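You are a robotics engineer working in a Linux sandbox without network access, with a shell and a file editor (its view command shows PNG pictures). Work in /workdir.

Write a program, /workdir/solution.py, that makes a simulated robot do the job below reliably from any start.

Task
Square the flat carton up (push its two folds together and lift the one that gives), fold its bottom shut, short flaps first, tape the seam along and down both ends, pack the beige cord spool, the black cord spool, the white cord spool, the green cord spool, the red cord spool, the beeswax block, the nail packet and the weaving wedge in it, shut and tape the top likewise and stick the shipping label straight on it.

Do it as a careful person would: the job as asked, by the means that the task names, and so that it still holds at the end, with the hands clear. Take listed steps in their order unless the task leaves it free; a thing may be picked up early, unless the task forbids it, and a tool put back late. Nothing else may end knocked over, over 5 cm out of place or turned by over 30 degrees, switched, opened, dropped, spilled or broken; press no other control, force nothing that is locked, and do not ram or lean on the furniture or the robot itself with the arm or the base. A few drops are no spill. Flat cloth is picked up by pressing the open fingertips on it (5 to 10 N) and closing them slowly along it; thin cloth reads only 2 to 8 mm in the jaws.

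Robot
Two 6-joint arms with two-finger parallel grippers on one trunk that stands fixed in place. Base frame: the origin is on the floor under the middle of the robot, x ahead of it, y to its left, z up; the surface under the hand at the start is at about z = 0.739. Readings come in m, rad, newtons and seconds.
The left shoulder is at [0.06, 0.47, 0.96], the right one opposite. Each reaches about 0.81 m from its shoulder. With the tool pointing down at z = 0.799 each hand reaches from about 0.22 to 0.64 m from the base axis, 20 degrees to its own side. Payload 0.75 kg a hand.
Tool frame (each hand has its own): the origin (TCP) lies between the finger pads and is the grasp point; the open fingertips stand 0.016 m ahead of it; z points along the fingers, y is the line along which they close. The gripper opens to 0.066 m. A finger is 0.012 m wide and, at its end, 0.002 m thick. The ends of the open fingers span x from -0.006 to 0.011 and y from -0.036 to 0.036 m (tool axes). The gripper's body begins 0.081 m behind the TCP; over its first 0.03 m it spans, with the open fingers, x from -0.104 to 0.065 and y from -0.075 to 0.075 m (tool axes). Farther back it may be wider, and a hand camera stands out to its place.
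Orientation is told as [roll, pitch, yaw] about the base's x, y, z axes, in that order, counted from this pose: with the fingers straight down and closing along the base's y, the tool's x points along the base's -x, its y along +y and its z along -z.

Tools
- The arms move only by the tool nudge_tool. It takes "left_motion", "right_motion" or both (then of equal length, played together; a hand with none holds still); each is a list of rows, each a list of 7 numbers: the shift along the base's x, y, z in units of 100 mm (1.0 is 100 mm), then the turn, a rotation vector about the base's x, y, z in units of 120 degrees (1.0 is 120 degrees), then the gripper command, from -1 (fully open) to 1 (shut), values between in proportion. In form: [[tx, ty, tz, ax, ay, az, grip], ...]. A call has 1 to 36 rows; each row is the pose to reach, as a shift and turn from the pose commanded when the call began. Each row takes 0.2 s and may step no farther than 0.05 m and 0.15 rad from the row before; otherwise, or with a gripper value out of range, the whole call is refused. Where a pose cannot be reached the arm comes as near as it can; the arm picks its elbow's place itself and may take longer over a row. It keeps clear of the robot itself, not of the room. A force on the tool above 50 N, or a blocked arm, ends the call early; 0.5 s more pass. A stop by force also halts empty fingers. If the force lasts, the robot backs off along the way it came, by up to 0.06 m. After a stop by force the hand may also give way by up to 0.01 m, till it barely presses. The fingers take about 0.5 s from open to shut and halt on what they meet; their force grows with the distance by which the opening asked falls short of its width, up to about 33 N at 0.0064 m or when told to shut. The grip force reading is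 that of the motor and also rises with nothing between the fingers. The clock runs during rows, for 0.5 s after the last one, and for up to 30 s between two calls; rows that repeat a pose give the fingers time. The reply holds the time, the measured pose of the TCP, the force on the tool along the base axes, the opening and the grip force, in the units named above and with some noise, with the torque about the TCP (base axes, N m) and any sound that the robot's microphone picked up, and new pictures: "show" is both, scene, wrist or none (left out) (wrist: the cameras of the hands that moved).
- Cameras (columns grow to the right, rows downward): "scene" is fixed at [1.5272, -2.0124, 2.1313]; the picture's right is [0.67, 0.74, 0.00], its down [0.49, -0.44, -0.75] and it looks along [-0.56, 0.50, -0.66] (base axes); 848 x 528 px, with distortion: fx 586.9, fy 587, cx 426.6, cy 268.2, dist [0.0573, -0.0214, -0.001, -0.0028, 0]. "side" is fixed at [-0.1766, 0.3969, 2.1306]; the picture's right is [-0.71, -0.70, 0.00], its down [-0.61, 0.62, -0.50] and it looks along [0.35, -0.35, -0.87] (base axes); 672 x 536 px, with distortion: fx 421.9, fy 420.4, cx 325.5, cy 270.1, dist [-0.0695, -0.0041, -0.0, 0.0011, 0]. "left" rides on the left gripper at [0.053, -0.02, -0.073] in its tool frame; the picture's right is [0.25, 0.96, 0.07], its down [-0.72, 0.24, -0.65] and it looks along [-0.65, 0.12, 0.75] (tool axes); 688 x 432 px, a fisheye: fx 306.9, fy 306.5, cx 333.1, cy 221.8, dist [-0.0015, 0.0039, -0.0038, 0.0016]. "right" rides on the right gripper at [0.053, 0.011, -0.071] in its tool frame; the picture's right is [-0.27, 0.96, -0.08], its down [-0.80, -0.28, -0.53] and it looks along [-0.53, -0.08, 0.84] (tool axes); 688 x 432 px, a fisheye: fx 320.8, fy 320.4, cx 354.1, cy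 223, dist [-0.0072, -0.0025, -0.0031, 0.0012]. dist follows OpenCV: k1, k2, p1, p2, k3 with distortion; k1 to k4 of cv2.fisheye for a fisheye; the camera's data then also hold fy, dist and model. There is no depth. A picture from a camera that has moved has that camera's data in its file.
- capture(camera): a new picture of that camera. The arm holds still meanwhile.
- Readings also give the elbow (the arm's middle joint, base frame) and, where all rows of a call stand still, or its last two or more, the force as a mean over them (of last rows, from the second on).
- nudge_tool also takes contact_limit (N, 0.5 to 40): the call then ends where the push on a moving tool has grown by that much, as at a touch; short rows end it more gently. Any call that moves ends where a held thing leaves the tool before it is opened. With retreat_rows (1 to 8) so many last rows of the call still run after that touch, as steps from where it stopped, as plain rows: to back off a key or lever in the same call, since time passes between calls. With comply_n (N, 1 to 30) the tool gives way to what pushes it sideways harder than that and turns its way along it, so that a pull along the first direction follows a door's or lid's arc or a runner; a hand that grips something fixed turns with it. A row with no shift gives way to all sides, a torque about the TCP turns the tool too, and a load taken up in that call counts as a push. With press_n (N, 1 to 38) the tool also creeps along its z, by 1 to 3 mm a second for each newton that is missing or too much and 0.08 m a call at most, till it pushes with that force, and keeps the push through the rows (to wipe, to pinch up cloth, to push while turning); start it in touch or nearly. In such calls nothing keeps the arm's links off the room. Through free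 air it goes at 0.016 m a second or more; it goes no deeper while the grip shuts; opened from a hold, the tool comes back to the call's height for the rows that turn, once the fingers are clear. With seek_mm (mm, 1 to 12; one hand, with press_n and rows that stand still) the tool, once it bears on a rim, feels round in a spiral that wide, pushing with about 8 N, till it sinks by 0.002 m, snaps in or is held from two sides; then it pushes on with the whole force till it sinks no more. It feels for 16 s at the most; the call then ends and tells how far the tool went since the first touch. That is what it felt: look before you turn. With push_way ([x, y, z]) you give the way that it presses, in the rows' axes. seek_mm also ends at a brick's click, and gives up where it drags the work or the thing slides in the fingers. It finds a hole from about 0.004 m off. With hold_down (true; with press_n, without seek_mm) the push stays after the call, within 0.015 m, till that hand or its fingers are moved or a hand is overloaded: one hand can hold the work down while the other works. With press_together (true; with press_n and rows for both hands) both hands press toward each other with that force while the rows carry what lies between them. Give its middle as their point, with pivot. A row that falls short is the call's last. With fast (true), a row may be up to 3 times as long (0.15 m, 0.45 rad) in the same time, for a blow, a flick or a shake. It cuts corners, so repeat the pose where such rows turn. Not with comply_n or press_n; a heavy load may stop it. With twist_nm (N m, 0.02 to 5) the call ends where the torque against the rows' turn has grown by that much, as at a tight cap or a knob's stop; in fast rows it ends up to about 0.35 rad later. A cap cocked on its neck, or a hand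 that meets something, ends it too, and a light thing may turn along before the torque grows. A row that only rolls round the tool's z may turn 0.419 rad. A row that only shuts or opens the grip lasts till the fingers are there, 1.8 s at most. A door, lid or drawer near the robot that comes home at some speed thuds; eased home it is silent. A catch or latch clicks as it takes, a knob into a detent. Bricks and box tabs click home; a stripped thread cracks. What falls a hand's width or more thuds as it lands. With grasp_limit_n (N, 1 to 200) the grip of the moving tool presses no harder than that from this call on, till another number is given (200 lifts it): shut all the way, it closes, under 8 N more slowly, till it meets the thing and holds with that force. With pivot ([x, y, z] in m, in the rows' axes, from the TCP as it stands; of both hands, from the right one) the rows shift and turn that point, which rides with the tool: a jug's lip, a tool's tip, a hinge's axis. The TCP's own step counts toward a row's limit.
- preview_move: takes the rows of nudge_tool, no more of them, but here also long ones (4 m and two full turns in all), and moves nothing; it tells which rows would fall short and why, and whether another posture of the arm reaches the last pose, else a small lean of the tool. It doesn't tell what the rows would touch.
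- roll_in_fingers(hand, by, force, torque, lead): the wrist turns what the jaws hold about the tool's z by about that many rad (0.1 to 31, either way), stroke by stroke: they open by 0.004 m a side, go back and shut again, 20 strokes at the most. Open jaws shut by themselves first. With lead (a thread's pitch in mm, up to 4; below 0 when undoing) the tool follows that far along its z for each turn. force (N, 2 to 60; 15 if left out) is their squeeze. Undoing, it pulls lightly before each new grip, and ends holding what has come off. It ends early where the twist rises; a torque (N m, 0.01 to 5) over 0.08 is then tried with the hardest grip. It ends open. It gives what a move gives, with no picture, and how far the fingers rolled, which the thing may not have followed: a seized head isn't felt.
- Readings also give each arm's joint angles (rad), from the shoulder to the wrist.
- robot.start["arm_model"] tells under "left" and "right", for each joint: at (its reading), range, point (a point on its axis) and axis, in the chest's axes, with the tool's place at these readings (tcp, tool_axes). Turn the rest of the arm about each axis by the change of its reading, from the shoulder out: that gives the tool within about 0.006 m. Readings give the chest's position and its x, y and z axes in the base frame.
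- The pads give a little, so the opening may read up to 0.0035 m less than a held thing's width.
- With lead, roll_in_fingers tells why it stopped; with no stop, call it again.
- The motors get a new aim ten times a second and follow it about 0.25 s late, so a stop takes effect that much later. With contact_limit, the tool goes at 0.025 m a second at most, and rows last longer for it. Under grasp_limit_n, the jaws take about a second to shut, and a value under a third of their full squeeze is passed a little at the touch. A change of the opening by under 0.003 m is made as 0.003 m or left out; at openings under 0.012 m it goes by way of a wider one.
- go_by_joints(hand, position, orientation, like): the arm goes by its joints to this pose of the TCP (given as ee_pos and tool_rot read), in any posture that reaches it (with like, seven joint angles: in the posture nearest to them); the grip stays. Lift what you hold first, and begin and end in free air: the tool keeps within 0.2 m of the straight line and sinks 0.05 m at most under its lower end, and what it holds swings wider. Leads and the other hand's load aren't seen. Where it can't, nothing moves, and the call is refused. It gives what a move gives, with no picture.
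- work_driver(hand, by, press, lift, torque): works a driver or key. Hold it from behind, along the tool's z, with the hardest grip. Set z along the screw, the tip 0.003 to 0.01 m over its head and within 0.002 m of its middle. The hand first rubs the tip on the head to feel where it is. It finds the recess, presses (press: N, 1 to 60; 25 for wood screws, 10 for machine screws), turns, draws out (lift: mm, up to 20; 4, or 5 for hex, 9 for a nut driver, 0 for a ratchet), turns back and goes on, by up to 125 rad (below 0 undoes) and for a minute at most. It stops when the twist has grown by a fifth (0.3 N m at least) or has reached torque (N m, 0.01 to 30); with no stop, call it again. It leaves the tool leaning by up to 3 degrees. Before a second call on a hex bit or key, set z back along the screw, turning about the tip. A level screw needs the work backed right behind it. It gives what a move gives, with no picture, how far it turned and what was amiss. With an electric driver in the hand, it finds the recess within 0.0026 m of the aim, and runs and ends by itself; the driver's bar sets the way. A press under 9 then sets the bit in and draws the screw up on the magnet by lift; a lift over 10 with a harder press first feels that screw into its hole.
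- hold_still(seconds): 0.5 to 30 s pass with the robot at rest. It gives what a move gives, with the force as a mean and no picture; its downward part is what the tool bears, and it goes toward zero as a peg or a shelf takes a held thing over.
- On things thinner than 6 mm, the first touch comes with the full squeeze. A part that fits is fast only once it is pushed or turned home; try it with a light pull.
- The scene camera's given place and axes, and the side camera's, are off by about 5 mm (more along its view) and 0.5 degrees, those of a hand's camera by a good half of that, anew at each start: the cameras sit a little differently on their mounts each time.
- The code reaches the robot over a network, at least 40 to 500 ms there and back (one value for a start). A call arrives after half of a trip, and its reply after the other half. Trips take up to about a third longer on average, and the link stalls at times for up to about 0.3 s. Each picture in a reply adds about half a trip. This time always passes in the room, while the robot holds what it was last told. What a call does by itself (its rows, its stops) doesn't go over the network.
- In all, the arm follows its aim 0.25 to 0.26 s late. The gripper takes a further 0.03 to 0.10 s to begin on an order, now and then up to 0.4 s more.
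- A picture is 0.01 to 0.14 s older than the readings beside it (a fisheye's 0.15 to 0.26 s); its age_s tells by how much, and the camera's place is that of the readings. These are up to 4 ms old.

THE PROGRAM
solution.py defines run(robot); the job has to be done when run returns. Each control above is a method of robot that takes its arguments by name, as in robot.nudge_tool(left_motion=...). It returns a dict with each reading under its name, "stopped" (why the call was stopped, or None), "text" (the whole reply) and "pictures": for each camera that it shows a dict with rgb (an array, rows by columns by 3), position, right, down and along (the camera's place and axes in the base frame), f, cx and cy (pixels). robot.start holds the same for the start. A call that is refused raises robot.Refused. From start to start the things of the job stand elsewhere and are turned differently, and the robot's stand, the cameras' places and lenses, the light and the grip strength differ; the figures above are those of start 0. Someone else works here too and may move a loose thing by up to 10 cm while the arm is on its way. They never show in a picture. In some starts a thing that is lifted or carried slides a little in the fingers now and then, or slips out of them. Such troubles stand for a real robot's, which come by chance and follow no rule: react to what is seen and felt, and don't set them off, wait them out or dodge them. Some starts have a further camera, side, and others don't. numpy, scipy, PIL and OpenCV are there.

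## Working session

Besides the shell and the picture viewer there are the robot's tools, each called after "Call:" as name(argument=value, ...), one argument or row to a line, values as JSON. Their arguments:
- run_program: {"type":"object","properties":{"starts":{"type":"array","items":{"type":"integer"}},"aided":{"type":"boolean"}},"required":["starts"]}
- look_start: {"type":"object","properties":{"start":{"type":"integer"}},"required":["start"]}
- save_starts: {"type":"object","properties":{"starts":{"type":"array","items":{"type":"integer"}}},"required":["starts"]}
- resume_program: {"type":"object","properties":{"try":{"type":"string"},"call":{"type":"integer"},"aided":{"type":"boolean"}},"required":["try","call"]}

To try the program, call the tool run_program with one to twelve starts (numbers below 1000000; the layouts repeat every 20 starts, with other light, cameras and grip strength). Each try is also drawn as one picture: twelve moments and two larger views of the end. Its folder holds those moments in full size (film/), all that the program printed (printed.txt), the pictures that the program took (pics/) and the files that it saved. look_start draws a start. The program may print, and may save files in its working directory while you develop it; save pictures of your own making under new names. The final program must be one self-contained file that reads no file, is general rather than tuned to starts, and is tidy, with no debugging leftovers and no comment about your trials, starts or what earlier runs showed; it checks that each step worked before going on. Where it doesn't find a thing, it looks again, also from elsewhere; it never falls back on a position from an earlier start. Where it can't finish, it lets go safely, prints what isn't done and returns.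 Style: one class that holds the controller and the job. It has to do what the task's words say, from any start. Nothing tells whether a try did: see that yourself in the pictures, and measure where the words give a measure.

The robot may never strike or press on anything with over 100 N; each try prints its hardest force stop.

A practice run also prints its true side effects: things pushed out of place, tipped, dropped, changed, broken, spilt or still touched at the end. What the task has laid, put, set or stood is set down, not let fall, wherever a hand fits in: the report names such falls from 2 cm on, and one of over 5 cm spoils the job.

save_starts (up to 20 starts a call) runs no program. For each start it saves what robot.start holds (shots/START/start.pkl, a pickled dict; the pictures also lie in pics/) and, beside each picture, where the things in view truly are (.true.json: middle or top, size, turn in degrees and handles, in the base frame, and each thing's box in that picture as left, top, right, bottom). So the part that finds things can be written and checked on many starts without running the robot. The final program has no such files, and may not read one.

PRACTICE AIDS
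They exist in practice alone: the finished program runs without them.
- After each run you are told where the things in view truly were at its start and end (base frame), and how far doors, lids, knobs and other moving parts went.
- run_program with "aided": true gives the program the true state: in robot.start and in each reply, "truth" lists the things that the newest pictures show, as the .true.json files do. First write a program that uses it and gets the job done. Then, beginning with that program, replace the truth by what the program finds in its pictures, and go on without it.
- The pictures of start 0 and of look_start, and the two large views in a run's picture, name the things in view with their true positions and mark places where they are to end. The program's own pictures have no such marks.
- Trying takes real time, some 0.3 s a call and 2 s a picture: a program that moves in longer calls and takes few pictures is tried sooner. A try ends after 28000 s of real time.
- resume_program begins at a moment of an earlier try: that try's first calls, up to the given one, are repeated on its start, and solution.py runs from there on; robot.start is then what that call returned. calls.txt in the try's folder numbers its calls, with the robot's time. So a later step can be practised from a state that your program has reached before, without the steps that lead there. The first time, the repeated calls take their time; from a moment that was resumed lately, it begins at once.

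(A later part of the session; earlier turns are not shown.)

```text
truly, at the start (base frame, m): flat carton middle [0.43, 0.1, 0.745], turned -98.0 degrees; beige cord spool middle [0.445, 0.257, 0.766], turned -73.0 degrees; flat carton inside top [0.386, 0.106, 0.832], turned -98.0 degrees; black cord spool middle [0.634, 0.379, 0.766], turned -57.0 degrees; white cord spool middle [0.326, 0.384, 0.766], turned -23.0 degrees; green cord spool middle [0.354, 0.302, 0.766], turned 70.0 degrees; red cord spool middle [0.39, 0.479, 0.766], turned 118.0 degrees; beeswax block middle [0.536, 0.261, 0.755], turned -103.0 degrees; nail packet middle [0.502, 0.405, 0.759], turned -1.0 degrees; weaving wedge middle [0.615, 0.241, 0.754], turned -91.0 degrees; shipping label middle [0.483, -0.301, 0.818], turned -101.0 degrees; flat carton back bottom flap middle [0.314, -0.056, 0.755], turned to 0.0 degrees (shut 90.0, open 0.0); flat carton front bottom flap middle [0.337, 0.113, 0.745], turned to 0.0 degrees (shut 90.0, open 0.0); flat carton left bottom flap middle [0.345, 0.147, 0.752], turned to 0.0 degrees (shut 90.0, open 0.0); flat carton right bottom flap middle [0.314, -0.091, 0.748], turned to -0.0 degrees (shut 90.0, open 0.0); flat carton back wall middle [0.407, -0.068, 0.755], turned to 178.0 degrees (shut 90.0, open 0.0)
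truly, at the end (base frame, m): beige cord spool middle [0.374, -0.109, 0.773], turned -82.0 degrees; flat carton inside top [0.39, -0.026, 0.751], turned -70.0 degrees; black cord spool middle [0.462, -0.088, 0.773], turned -113.0 degrees; white cord spool middle [0.319, 0.046, 0.773], turned -111.0 degrees; green cord spool middle [0.404, 0.067, 0.773], turned 13.0 degrees; red cord spool middle [0.441, 0.006, 0.771], turned 46.0 degrees; beeswax block middle [0.409, -0.061, 0.762], turned -73.0 degrees; nail packet middle [0.352, -0.036, 0.764], turned -70.0 degrees; weaving wedge middle [0.357, -0.049, 0.8], turned -69.0 degrees; shipping label middle [0.355, -0.044, 0.848], turned 20.0 degrees; flat carton back top flap middle [0.349, -0.042, 0.846], turned to 90.2 degrees (shut 90.0, open 0.0); flat carton left top flap middle [0.363, 0.048, 0.843], turned to 89.9 degrees (shut 90.0, open 0.0); flat carton right top flap middle [0.417, -0.1, 0.843], turned to 89.9 degrees (shut 90.0, open 0.0); flat carton left wall middle [0.347, 0.088, 0.796], turned to 89.7 degrees (shut 90.0, open 0.0); flat carton back wall middle [0.309, -0.057, 0.796], turned to 90.3 degrees (shut 90.0, open 0.0); flat carton front top flap middle [0.431, -0.011, 0.846], turned to 90.1 degrees (shut 90.0, open 0.0)
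truly, parts that move: flat carton back bottom flap turns from 90 (shut) to 0 (open) degrees: 0 at the start, 0 to 90.3 on the way, 90.1 at the end; flat carton front bottom flap turns from 90 (shut) to 0 (open) degrees: 0 at the start, 0 to 90.3 on the way, 90 at the end; flat carton left bottom flap turns from 90 (shut) to 0 (open) degrees: 0 at the start, 0 to 99.8 on the way, 89.7 at the end; flat carton right bottom flap turns from 90 (shut) to 0 (open) degrees: -0 at the start, -0 to 97.2 on the way, 89.7 at the end; flat carton back wall turns from 90 (shut) to 0 (open) degrees: 178 at the start, 45 to 178 on the way, 90.3 at the end; flat carton left wall turns from 90 (shut) to 0 (open) degrees: 2 at the start, 2 to 135 on the way, 89.7 at the end; flat carton back top flap turns from 90 (shut) to 0 (open) degrees: 0 at the start, 0 to 90.3 on the way, 90.2 at the end; flat carton front top flap turns from 90 (shut) to 0 (open) degrees: 0 at the start, 0 to 90.3 on the way, 90.1 at the end

start 127: the program ran to its end; ended at 2165 s after 808 calls; force stops 0; side effects: none; picture: runs/103_start127/film.png
truly, at the start (base frame, m): flat carton middle [0.447, 0.066, 0.745], turned -96.0 degrees; beige cord spool middle [0.379, 0.359, 0.765], turned -93.0 degrees; flat carton inside top [0.403, 0.071, 0.831], turned -96.0 degrees; black cord spool middle [0.476, 0.272, 0.765], turned -45.0 degrees; white cord spool middle [0.536, 0.366, 0.765], turned -4.0 degrees; green cord spool middle [0.334, 0.305, 0.765], turned 31.0 degrees; red cord spool middle [0.453, 0.342, 0.765], turned 115.0 degrees; beeswax block middle [0.568, 0.27, 0.754], turned -69.0 degrees; nail packet middle [0.666, 0.356, 0.757], turned -61.0 degrees; weaving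 wedge middle [0.636, 0.19, 0.753], turned -95.0 degrees; shipping label middle [0.557, -0.332, 0.818], turned -96.0 degrees; flat carton back bottom flap middle [0.336, -0.093, 0.755], turned to 0.0 degrees (shut 90.0, open 0.0); flat carton front bottom flap middle [0.354, 0.076, 0.745], turned to 0.0 degrees (shut 90.0, open 0.0); flat carton left bottom flap middle [0.361, 0.11, 0.752], turned to 0.0 degrees (shut 90.0, open 0.0); flat carton back wall middle [0.43, -0.103, 0.755], turned to 178.0 degrees (shut 90.0, open 0.0); flat carton left wall middle [0.45, 0.101, 0.752], turned to 2.0 degrees (shut 90.0, open 0.0)
truly, at the end (base frame, m): beige cord spool middle [0.373, -0.109, 0.772], turned 155.0 degrees; flat carton inside top [0.383, -0.016, 0.751], turned -69.0 degrees; black cord spool middle [0.451, -0.067, 0.772], turned -52.0 degrees; white cord spool middle [0.3, 0.053, 0.772], turned -82.0 degrees; green cord spool middle [0.392, 0.087, 0.772], turned -25.0 degrees; red cord spool middle [0.433, 0.016, 0.77], turned 68.0 degrees; beeswax block middle [0.397, -0.055, 0.761], turned -71.0 degrees; nail packet middle [0.34, -0.027, 0.762], turned -71.0 degrees; weaving wedge middle [0.343, -0.033, 0.786], turned -72.0 degrees; shipping label middle [0.349, -0.032, 0.848], turned 21.0 degrees; flat carton back top flap middle [0.342, -0.032, 0.846], turned to 90.2 degrees (shut 90.0, open 0.0); flat carton left top flap middle [0.355, 0.058, 0.842], turned to 89.9 degrees (shut 90.0, open 0.0); flat carton right top flap middle [0.41, -0.09, 0.842], turned to 89.9 degrees (shut 90.0, open 0.0); flat carton left wall middle [0.34, 0.098, 0.795], turned to 89.7 degrees (shut 90.0, open 0.0); flat carton back wall middle [0.301, -0.047, 0.795], turned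 to 90.3 degrees (shut 90.0, open 0.0); flat carton front top flap middle [0.423, 0.0, 0.846], turned to 90.1 degrees (shut 90.0, open 0.0)
truly, parts that move: flat carton back bottom flap turns from 90 (shut) to 0 (open) degrees: 0 at the start, 0 to 90.3 on the way, 90 at the end; flat carton front bottom flap turns from 90 (shut) to 0 (open) degrees: 0 at the start, 0 to 90.3 on the way, 90 at the end; flat carton left bottom flap turns from 90 (shut) to 0 (open) degrees: 0 at the start, 0 to 100.6 on the way, 89.7 at the end; flat carton back wall turns from 90 (shut) to 0 (open) degrees: 178 at the start, 45 to 178 on the way, 90.3 at the end; flat carton left wall turns from 90 (shut) to 0 (open) degrees: 2 at the start, 2 to 135 on the way, 89.7 at the end; flat carton right bottom flap turns from 90 (shut) to 0 (open) degrees: -0 at the start, -0 to 97.3 on the way, 89.7 at the end; flat carton back top flap turns from 90 (shut) to 0 (open) degrees: 0 at the start, -0.3 to 90.3 on the way, 90.2 at the end; flat carton front top flap turns from 90 (shut) to 0 (open) degrees: 0 at the start, 0 to 90.3 on the way, 90.1 at the end
Trouble: the red cord spool is not where it was

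start 128: the program ran to its end; ended at 1811 s after 745 calls; force stops 0; side effects: none; picture: runs/103_start128/film.png
truly, at the start (base frame, m): flat carton middle [0.463, 0.072, 0.745], turned -94.0 degrees; beige cord spool middle [0.38, 0.379, 0.765], turned -79.0 degrees; flat carton inside top [0.418, 0.075, 0.832], turned -94.0 degrees; black cord spool middle [0.419, 0.291, 0.765], turned -77.0 degrees; white cord spool middle [0.471, 0.347, 0.765], turned 3.0 degrees; green cord spool middle [0.537, 0.357, 0.765], turned 58.0 degrees; red cord spool middle [0.346, 0.288, 0.765], turned 77.0 degrees; beeswax block middle [0.549, 0.279, 0.756], turned -104.0 degrees; nail packet middle [0.673, 0.355, 0.758], turned -81.0 degrees; weaving wedge middle [0.638, 0.232, 0.753], turned -122.0 degrees; shipping label middle [0.583, -0.324, 0.819], turned -94.0 degrees; flat carton back bottom flap middle [0.356, -0.09, 0.755], turned to 0.0 degrees (shut 90.0, open 0.0); flat carton front bottom flap middle [0.369, 0.079, 0.745], turned to 0.0 degrees (shut 90.0, open 0.0); flat carton left bottom flap middle [0.376, 0.114, 0.752], turned to 0.0 degrees (shut 90.0, open 0.0); flat carton back wall middle [0.45, -0.098, 0.755], turned to 178.0 degrees (shut 90.0, open 0.0); flat carton left wall middle [0.466, 0.107, 0.752], turned to 2.0 degrees (shut 90.0, open 0.0)
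truly, at the end (base frame, m): beige cord spool middle [0.38, -0.106, 0.772], turned -113.0 degrees; flat carton inside top [0.392, -0.015, 0.751], turned -70.0 degrees; black cord spool middle [0.462, -0.078, 0.772], turned -141.0 degrees; white cord spool middle [0.318, 0.047, 0.772], turned -76.0 degrees; green cord spool middle [0.4, 0.077, 0.772], turned 37.0 degrees; red cord spool middle [0.429, 0.013, 0.771], turned 30.0 degrees; beeswax block middle [0.411, -0.053, 0.763], turned -78.0 degrees; nail packet middle [0.35, -0.028, 0.764], turned -80.0 degrees; weaving wedge middle [0.351, -0.029, 0.788], turned 109.0 degrees; shipping label middle [0.357, -0.035, 0.848], turned 21.0 degrees; flat carton back top flap middle [0.352, -0.033, 0.846], turned to 90.2 degrees (shut 90.0, open 0.0); flat carton left top flap middle [0.366, 0.058, 0.843], turned to 89.9 degrees (shut 90.0, open 0.0); flat carton right top flap middle [0.419, -0.09, 0.843], turned to 89.9 degrees (shut 90.0, open 0.0); flat carton left wall middle [0.35, 0.098, 0.796], turned to 89.0 degrees (shut 90.0, open 0.0); flat carton back wall middle [0.311, -0.048, 0.796], turned to 91.0 degrees (shut 90.0, open 0.0); flat carton front top flap middle [0.433, 0.0, 0.846], turned to 90.1 degrees (shut 90.0, open 0.0)
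truly, parts that move: flat carton back bottom flap turns from 90 (shut) to 0 (open) degrees: 0 at the start, 0 to 90.3 on the way, 90 at the end; flat carton front bottom flap turns from 90 (shut) to 0 (open) degrees: 0 at the start, 0 to 90.3 on the way, 90 at the end; flat carton left bottom flap turns from 90 (shut) to 0 (open) degrees: 0 at the start, 0 to 98.9 on the way, 89.7 at the end; flat carton back wall turns from 90 (shut) to 0 (open) degrees: 178 at the start, 45 to 178 on the way, 91 at the end; flat carton left wall turns from 90 (shut) to 0 (open) degrees: 2 at the start, 2 to 135 on the way, 89 at the end; flat carton right bottom flap turns from 90 (shut) to 0 (open) degrees: -0 at the start, -0 to 96.9 on the way, 89.7 at the end; flat carton back top flap turns from 90 (shut) to 0 (open) degrees: 0 at the start, 0 to 90.3 on the way, 90.2 at the end; flat carton front top flap turns from 90 (shut) to 0 (open) degrees: 0 at the start, 0 to 90.3 on the way, 90.1 at the end

start 129: the program ran to its end; ended at 1945 s after 795 calls; force stops 0; side effects: none; picture: runs/103_start129/film.png
truly, at the start (base frame, m): flat carton middle [0.422, 0.137, 0.739], turned -85.0 degrees; beige cord spool middle [0.469, 0.463, 0.76], turned -79.0 degrees; flat carton inside top [0.378, 0.133, 0.826], turned -85.0 degrees; black cord spool middle [0.366, 0.366, 0.76], turned -18.0 degrees; white cord spool middle [0.279, 0.354, 0.76], turned 28.0 degrees; green cord spool middle [0.259, 0.475, 0.76], turned 78.0 degrees; red cord spool middle [0.374, 0.445, 0.76], turned 101.0 degrees; beeswax block middle [0.48, 0.358, 0.75], turned -82.0 degrees; nail packet middle [0.577, 0.457, 0.754], turned -105.0 degrees; weaving wedge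 middle [0.544, 0.328, 0.748], turned -80.0 degrees; shipping label middle [0.602, -0.235, 0.813], turned -85.0 degrees; flat carton back bottom flap middle [0.342, -0.04, 0.749], turned to 0.0 degrees (shut 90.0, open 0.0); flat carton front bottom flap middle [0.329, 0.129, 0.739], turned to 0.0 degrees (shut 90.0, open 0.0); flat carton left bottom flap middle [0.33, 0.165, 0.746], turned to 0.0 degrees (shut 90.0, open 0.0); flat carton right bottom flap middle [0.349, -0.075, 0.742], turned to -0.0 degrees (shut 90.0, open 0.0); flat carton back wall middle [0.436, -0.032, 0.749], turned to 178.0 degrees (shut 90.0, open 0.0)
truly, at the end (base frame, m): beige cord spool middle [0.374, -0.103, 0.767], turned -175.0 degrees; flat carton inside top [0.389, -0.014, 0.745], turned -70.0 degrees; black cord spool middle [0.464, -0.078, 0.767], turned -114.0 degrees; white cord spool middle [0.316, 0.053, 0.767], turned -6.0 degrees; green cord spool middle [0.399, 0.084, 0.767], turned -2.0 degrees; red cord spool middle [0.438, 0.011, 0.764], turned 31.0 degrees; beeswax block middle [0.413, -0.051, 0.757], turned -72.0 degrees; nail packet middle [0.349, -0.025, 0.759], turned 107.0 degrees; weaving wedge middle [0.349, -0.033, 0.785], turned -71.0 degrees; shipping label middle [0.352, -0.035, 0.842], turned 20.0 degrees; flat carton left top flap middle [0.365, 0.058, 0.837], turned to 89.9 degrees (shut 90.0, open 0.0); flat carton back top flap middle [0.35, -0.034, 0.84], turned to 90.1 degrees (shut 90.0, open 0.0); flat carton right top flap middle [0.415, -0.091, 0.837], turned to 89.9 degrees (shut 90.0, open 0.0); flat carton left wall middle [0.349, 0.098, 0.79], turned to 87.9 degrees (shut 90.0, open 0.0); flat carton back wall middle [0.309, -0.048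, 0.79], turned to 92.1 degrees (shut 90.0, open 0.0); flat carton front top flap middle [0.43, 0.001, 0.84], turned to 90.1 degrees (shut 90.0, open 0.0)
truly, parts that move: flat carton back bottom flap turns from 90 (shut) to 0 (open) degrees: 0 at the start, 0 to 90.3 on the way, 90.1 at the end; flat carton front bottom flap turns from 90 (shut) to 0 (open) degrees: 0 at the start, 0 to 90.3 on the way, 90 at the end; flat carton left bottom flap turns from 90 (shut) to 0 (open) degrees: 0 at the start, 0 to 100.1 on the way, 89.7 at the end; flat carton right bottom flap turns from 90 (shut) to 0 (open) degrees: -0 at the start, -0 to 96.1 on the way, 89.7 at the end; flat carton back wall turns from 90 (shut) to 0 (open) degrees: 178 at the start, 45 to 178 on the way, 92.1 at the end; flat carton left wall turns from 90 (shut) to 0 (open) degrees: 2 at the start, 2 to 135 on the way, 87.9 at the end; flat carton back top flap turns from 90 (shut) to 0 (open) degrees: 0 at the start, -0.3 to 90.3 on the way, 90.1 at the end; flat carton front top flap turns from 90 (shut) to 0 (open) degrees: 0 at the start, 0 to 90.3 on the way, 90.1 at the end
Trouble: the tape gun slid in the fingers

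start 130: the program ran to its end; ended at 1812 s after 712 calls; force stops 0; side effects: none; picture: runs/103_start130/film.png
truly, at the start (base frame, m): flat carton middle [0.421, 0.127, 0.74], turned -89.0 degrees; beige cord spool middle [0.479, 0.467, 0.761], turned -77.0 degrees; flat carton inside top [0.377, 0.126, 0.827], turned -89.0 degrees; black cord spool middle [0.396, 0.337, 0.761], turned -78.0 degrees; white cord spool middle [0.279, 0.426, 0.761], turned -5.0 degrees; green cord spool middle [0.381, 0.427, 0.761], turned 43.0 degrees; red cord spool middle [0.304, 0.358, 0.761], turned 94.0 degrees; beeswax block middle [0.501, 0.351, 0.75], turned -89.0 degrees; nail packet middle [0.592, 0.419, 0.753], turned -74.0 degrees; weaving wedge middle [0.57, 0.318, 0.749], turned -63.0 degrees; shipping label middle [0.576, -0.256, 0.814], turned -89.0 degrees; flat carton back bottom flap middle [0.33, -0.044, 0.75], turned to 0.0 degrees (shut 90.0, open 0.0); flat carton front bottom flap middle [0.328, 0.126, 0.74], turned to 0.0 degrees (shut 90.0, open 0.0); flat carton left bottom flap middle [0.331, 0.161, 0.747], turned to 0.0 degrees (shut 90.0, open 0.0); flat carton back wall middle [0.423, -0.043, 0.75], turned to 178.0 degrees (shut 90.0, open 0.0); flat carton left wall middle [0.421, 0.162, 0.747], turned to 2.0 degrees (shut 90.0, open 0.0)
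truly, at the end (base frame, m): beige cord spool middle [0.366, -0.102, 0.769], turned -120.0 degrees; flat carton inside top [0.386, -0.014, 0.746], turned -69.0 degrees; black cord spool middle [0.462, -0.068, 0.769], turned -145.0 degrees; white cord spool middle [0.314, 0.056, 0.769], turned 2.0 degrees; green cord spool middle [0.398, 0.083, 0.769], turned -24.0 degrees; red cord spool middle [0.428, 0.028, 0.767], turned 55.0 degrees; beeswax block middle [0.407, -0.048, 0.757], turned 108.0 degrees; nail packet middle [0.342, -0.027, 0.759], turned -70.0 degrees; weaving wedge middle [0.348, -0.035, 0.794], turned -66.0 degrees; shipping label middle [0.352, -0.031, 0.844], turned 20.0 degrees; flat carton left top flap middle [0.357, 0.059, 0.838], turned to 89.9 degrees (shut 90.0, open 0.0); flat carton back top flap middle [0.345, -0.03, 0.842], turned to 90.2 degrees (shut 90.0, open 0.0); flat carton right top flap middle [0.415, -0.087, 0.838], turned to 89.9 degrees (shut 90.0, open 0.0); flat carton left wall middle [0.342, 0.1, 0.791], turned to 90.0 degrees (shut 90.0, open 0.0); flat carton back wall middle [0.305, -0.045, 0.791], turned to 90.0 degrees (shut 90.0, open 0.0); flat carton front top flap middle [0.427, 0.002, 0.842], turned to 90.1 degrees (shut 90.0, open 0.0)
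truly, parts that move: flat carton back bottom flap turns from 90 (shut) to 0 (open) degrees: 0 at the start, -0.2 to 90.3 on the way, 90 at the end; flat carton front bottom flap turns from 90 (shut) to 0 (open) degrees: 0 at the start, -0.3 to 90.3 on the way, 90 at the end; flat carton left bottom flap turns from 90 (shut) to 0 (open) degrees: 0 at the start, 0 to 98.8 on the way, 89.7 at the end; flat carton back wall turns from 90 (shut) to 0 (open) degrees: 178 at the start, 45 to 178 on the way, 90 at the end; flat carton left wall turns from 90 (shut) to 0 (open) degrees: 2 at the start, 2 to 135 on the way, 90 at the end; flat carton right bottom flap turns from 90 (shut) to 0 (open) degrees: -0 at the start, -0 to 98.8 on the way, 89.7 at the end; flat carton back top flap turns from 90 (shut) to 0 (open) degrees: 0 at the start, 0 to 90.3 on the way, 90.2 at the end; flat carton front top flap turns from 90 (shut) to 0 (open) degrees: 0 at the start, -1.5 to 90.3 on the way, 90.1 at the end

start 131: the program ran to its end; ended at 396 s after 172 calls; force stops 0; side effects: none; picture: runs/103_start131/film.png
truly, at the start (base frame, m): flat carton middle [0.445, 0.098, 0.739], turned -89.0 degrees; beige cord spool middle [0.322, 0.342, 0.757], turned -84.0 degrees; flat carton inside top [0.401, 0.097, 0.825], turned -89.0 degrees; black cord spool middle [0.421, 0.413, 0.757], turned -47.0 degrees; white cord spool middle [0.498, 0.418, 0.757], turned -9.0 degrees; green cord spool middle [0.325, 0.413, 0.757], turned 54.0 degrees; red cord spool middle [0.406, 0.348, 0.757], turned 126.0 degrees; beeswax block middle [0.502, 0.314, 0.749], turned -100.0 degrees; nail packet middle [0.628, 0.395, 0.752], turned -69.0 degrees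; weaving wedge middle [0.604, 0.262, 0.747], turned -107.0 degrees; shipping label middle [0.603, -0.284, 0.812], turned -89.0 degrees; flat carton back bottom flap middle [0.355, -0.074, 0.748], turned to 0.0 degrees (shut 90.0, open 0.0); flat carton front bottom flap middle [0.351, 0.096, 0.739], turned to 0.0 degrees (shut 90.0, open 0.0); flat carton left bottom flap middle [0.355, 0.131, 0.746], turned to 0.0 degrees (shut 90.0, open 0.0); flat carton back wall middle [0.449, -0.072, 0.748], turned to 178.0 degrees (shut 90.0, open 0.0); flat carton left wall middle [0.444, 0.133, 0.746], turned to 2.0 degrees (shut 90.0, open 0.0)
truly, at the end (base frame, m): flat carton middle [0.398, -0.043, 0.739], turned -87.0 degrees; beige cord spool middle [0.322, 0.342, 0.757], turned -84.0 degrees; flat carton inside top [0.353, -0.045, 0.825], turned -87.0 degrees; black cord spool middle [0.421, 0.413, 0.757], turned -47.0 degrees; white cord spool middle [0.498, 0.418, 0.757], turned -9.0 degrees; green cord spool middle [0.325, 0.413, 0.757], turned 54.0 degrees; red cord spool middle [0.406, 0.348, 0.757], turned 126.0 degrees; beeswax block middle [0.502, 0.314, 0.749], turned -100.0 degrees; nail packet middle [0.628, 0.395, 0.752], turned -69.0 degrees; weaving wedge middle [0.604, 0.262, 0.747], turned -107.0 degrees; shipping label middle [0.603, -0.284, 0.812], turned -89.0 degrees; red tape gun middle [0.46, -0.403, 0.766], turned 11.0 degrees; flat carton right wall middle [0.403, -0.162, 0.826], turned to 91.3 degrees (shut 90.0, open 0.0); flat carton right bottom flap middle [0.314, -0.167, 0.825], turned to -0.0 degrees (shut 90.0, open 0.0); flat carton right top flap middle [0.493, -0.158, 0.825], turned to -0.0 degrees (shut 90.0, open 0.0); label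 feeder middle [0.629, -0.283, 0.774], turned -89.0 degrees
truly, parts that move: flat carton back bottom flap turns from 90 (shut) to 0 (open) degrees: 0 at the start, 0 to 0 on the way, 0 at the end; flat carton front bottom flap turns from 90 (shut) to 0 (open) degrees: 0 at the start, 0 to 0 on the way, 0 at the end; flat carton left bottom flap turns from 90 (shut) to 0 (open) degrees: 0 at the start, 0 to 0 on the way, 0 at the end; flat carton back wall turns from 90 (shut) to 0 (open) degrees: 178 at the start, 45 to 178 on the way, 88.7 at the end; flat carton left wall turns from 90 (shut) to 0 (open) degrees: 2 at the start, 2 to 135 on the way, 91.3 at the end; flat carton right bottom flap turns from 90 (shut) to 0 (open) degrees: -0 at the start, -0 to -0 on the way, -0 at the end; flat carton back top flap turns from 90 (shut) to 0 (open) degrees: 0 at the start, 0 to 0 on the way, 0 at the end; flat carton front top flap turns from 90 (shut) to 0 (open) degrees: 0 at the start, 0 to 0 on the way, 0 at the end
Trouble: the lying carton is not to be seen
Trouble: the lying carton is not to be seen
Trouble: the lying carton is not to be seen
Trouble: the lying carton is not to be seen
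Not done: square the carton up, fold the bottom, tape the bottom, turn the carton over, pack the beige cord spool, pack the black cord spool, pack the white cord spool, pack the green cord spool, pack the red cord spool, pack the beeswax block, pack the nail packet, pack the weaving wedge, fold the top, tape the top, stick the label on
```

```bash
cd /workdir && wc -l dev/src/* && ls runs | tail -15
```

```text
  264 dev/src/00_head.py
  253 dev/src/10_arm.py
  218 dev/src/20_vision.py
  167 dev/src/30_open.py
   78 dev/src/40_flaps.py
   62 dev/src/50_turn.py
  201 dev/src/60_tape.py
  151 dev/src/70_pack.py
   65 dev/src/75_label.py
   47 dev/src/80_job.py
 1506 total
102_start106
102_start112
102_start46
103_start120
103_start121
103_start122
103_start123
103_start124
103_start125
103_start126
103_start127
103_start128
103_start129
103_start130
103_start131
```

```bash
cd /workdir && cat dev/ck.py && python3 dev/ck.py '103*'
```

```text
# ck.py 'glob' : per unaided try: bottom tape (top view, 2 walls), open carton, top tape 2 walls, label
import sys; sys.path.insert(0,'/workdir/dev')
import glob,json,cv2,numpy as np,pickle,importlib.util
sp=importlib.util.spec_from_file_location('f','/workdir/dev/final_v2.py'); F=importlib.util.module_from_spec(sp); sp.loader.exec_module(F)
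class R: start=pickle.load(open('/workdir/shots/0/start.pkl','rb'))
b=F.CartonPacker(R()); N=150
def at(j,h,q):
    p,Rm=b.chain(h,np.array(q,float))[:2]; return np.linalg.norm(p+Rm@[.053,0,-.072]-j['position'])<.06 and np.dot(Rm@[-.58,0,.81],j['along'])>.9
def crop(f,j,pt,half):
    e=np.array(j['position']); d=np.array(pt)-e; z=F.unit(d); x=F.unit(np.cross(z,[0,0,1.]) if abs(z[2])<.75 else np.cross(z,[1.,0,0])); y=np.cross(z,x)
    g=np.linspace(-half,half,N); rays=d+g[None,:,None]*x+g[:,None,None]*y
    px=F.through_lens(j,rays@np.array([j['right'],j['down'],j['along']]).T).astype(np.float32)
    im=cv2.remap(cv2.imread(f),px,None,cv2.INTER_LINEAR); return np.clip(im*(115/max(im.mean(),30)),0,255).astype(np.uint8)
rows=[]
for d in sorted(glob.glob('/workdir/runs/'+sys.argv[1])):
    P=[(int(f.split('/')[-1].split('_')[0]),f.split('_')[-1][:-5],f[:-4]+'png',json.load(open(f))) for f in glob.glob(d+'/pics/*[tt].json')]; P.sort(key=lambda p:p[0])
    W=[i for i,p in enumerate(P[:-1]) if i>30 and p[1]=='left' and at(p[3],'left',F.WALL_LOOK) and P[i+1][1]=='right']
    low=[i for i,p in enumerate(P) if i>30 and p[1]=='left' and p[3]['position'][2]<.93 and p[3]['position'][1]>.14 and i not in W]
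    T=[]; blank=np.zeros((N,N,3),np.uint8)
    def add(i,pt,half): T.append(crop(P[i][2],P[i][3],pt,half) if i is not None and i<len(P) else blank)
    bot=[i for i in W if not low or i<low[0]]; top=[i for i in W if low and i>low[-1]]
    i=bot[-1] if bot else None
    add(i and i-2,[.388,-.015,.93],.16); add(i,[.35,.1,.9],.11); add(i and i+1,[.426,-.13,.9],.11)
    add(low[-1]+1 if low else None,[.365,.055,.8],.15); add(low[-1]+3 if low else None,[.365,.055,.8],.15)
    i=top[-1] if top else None
    add(i,[.35,.1,.81],.11); add(i and i+1,[.426,-.13,.81],.11); add(len(P)-1,[.388,-.015,.845],.16)
    r=np.hstack(T); cv2.putText(r,d.split('start')[-1],(2,16),0,.55,(0,255,255),2); rows.append(r)
cv2.imwrite('/tmp/m.png',np.vstack(rows))
```

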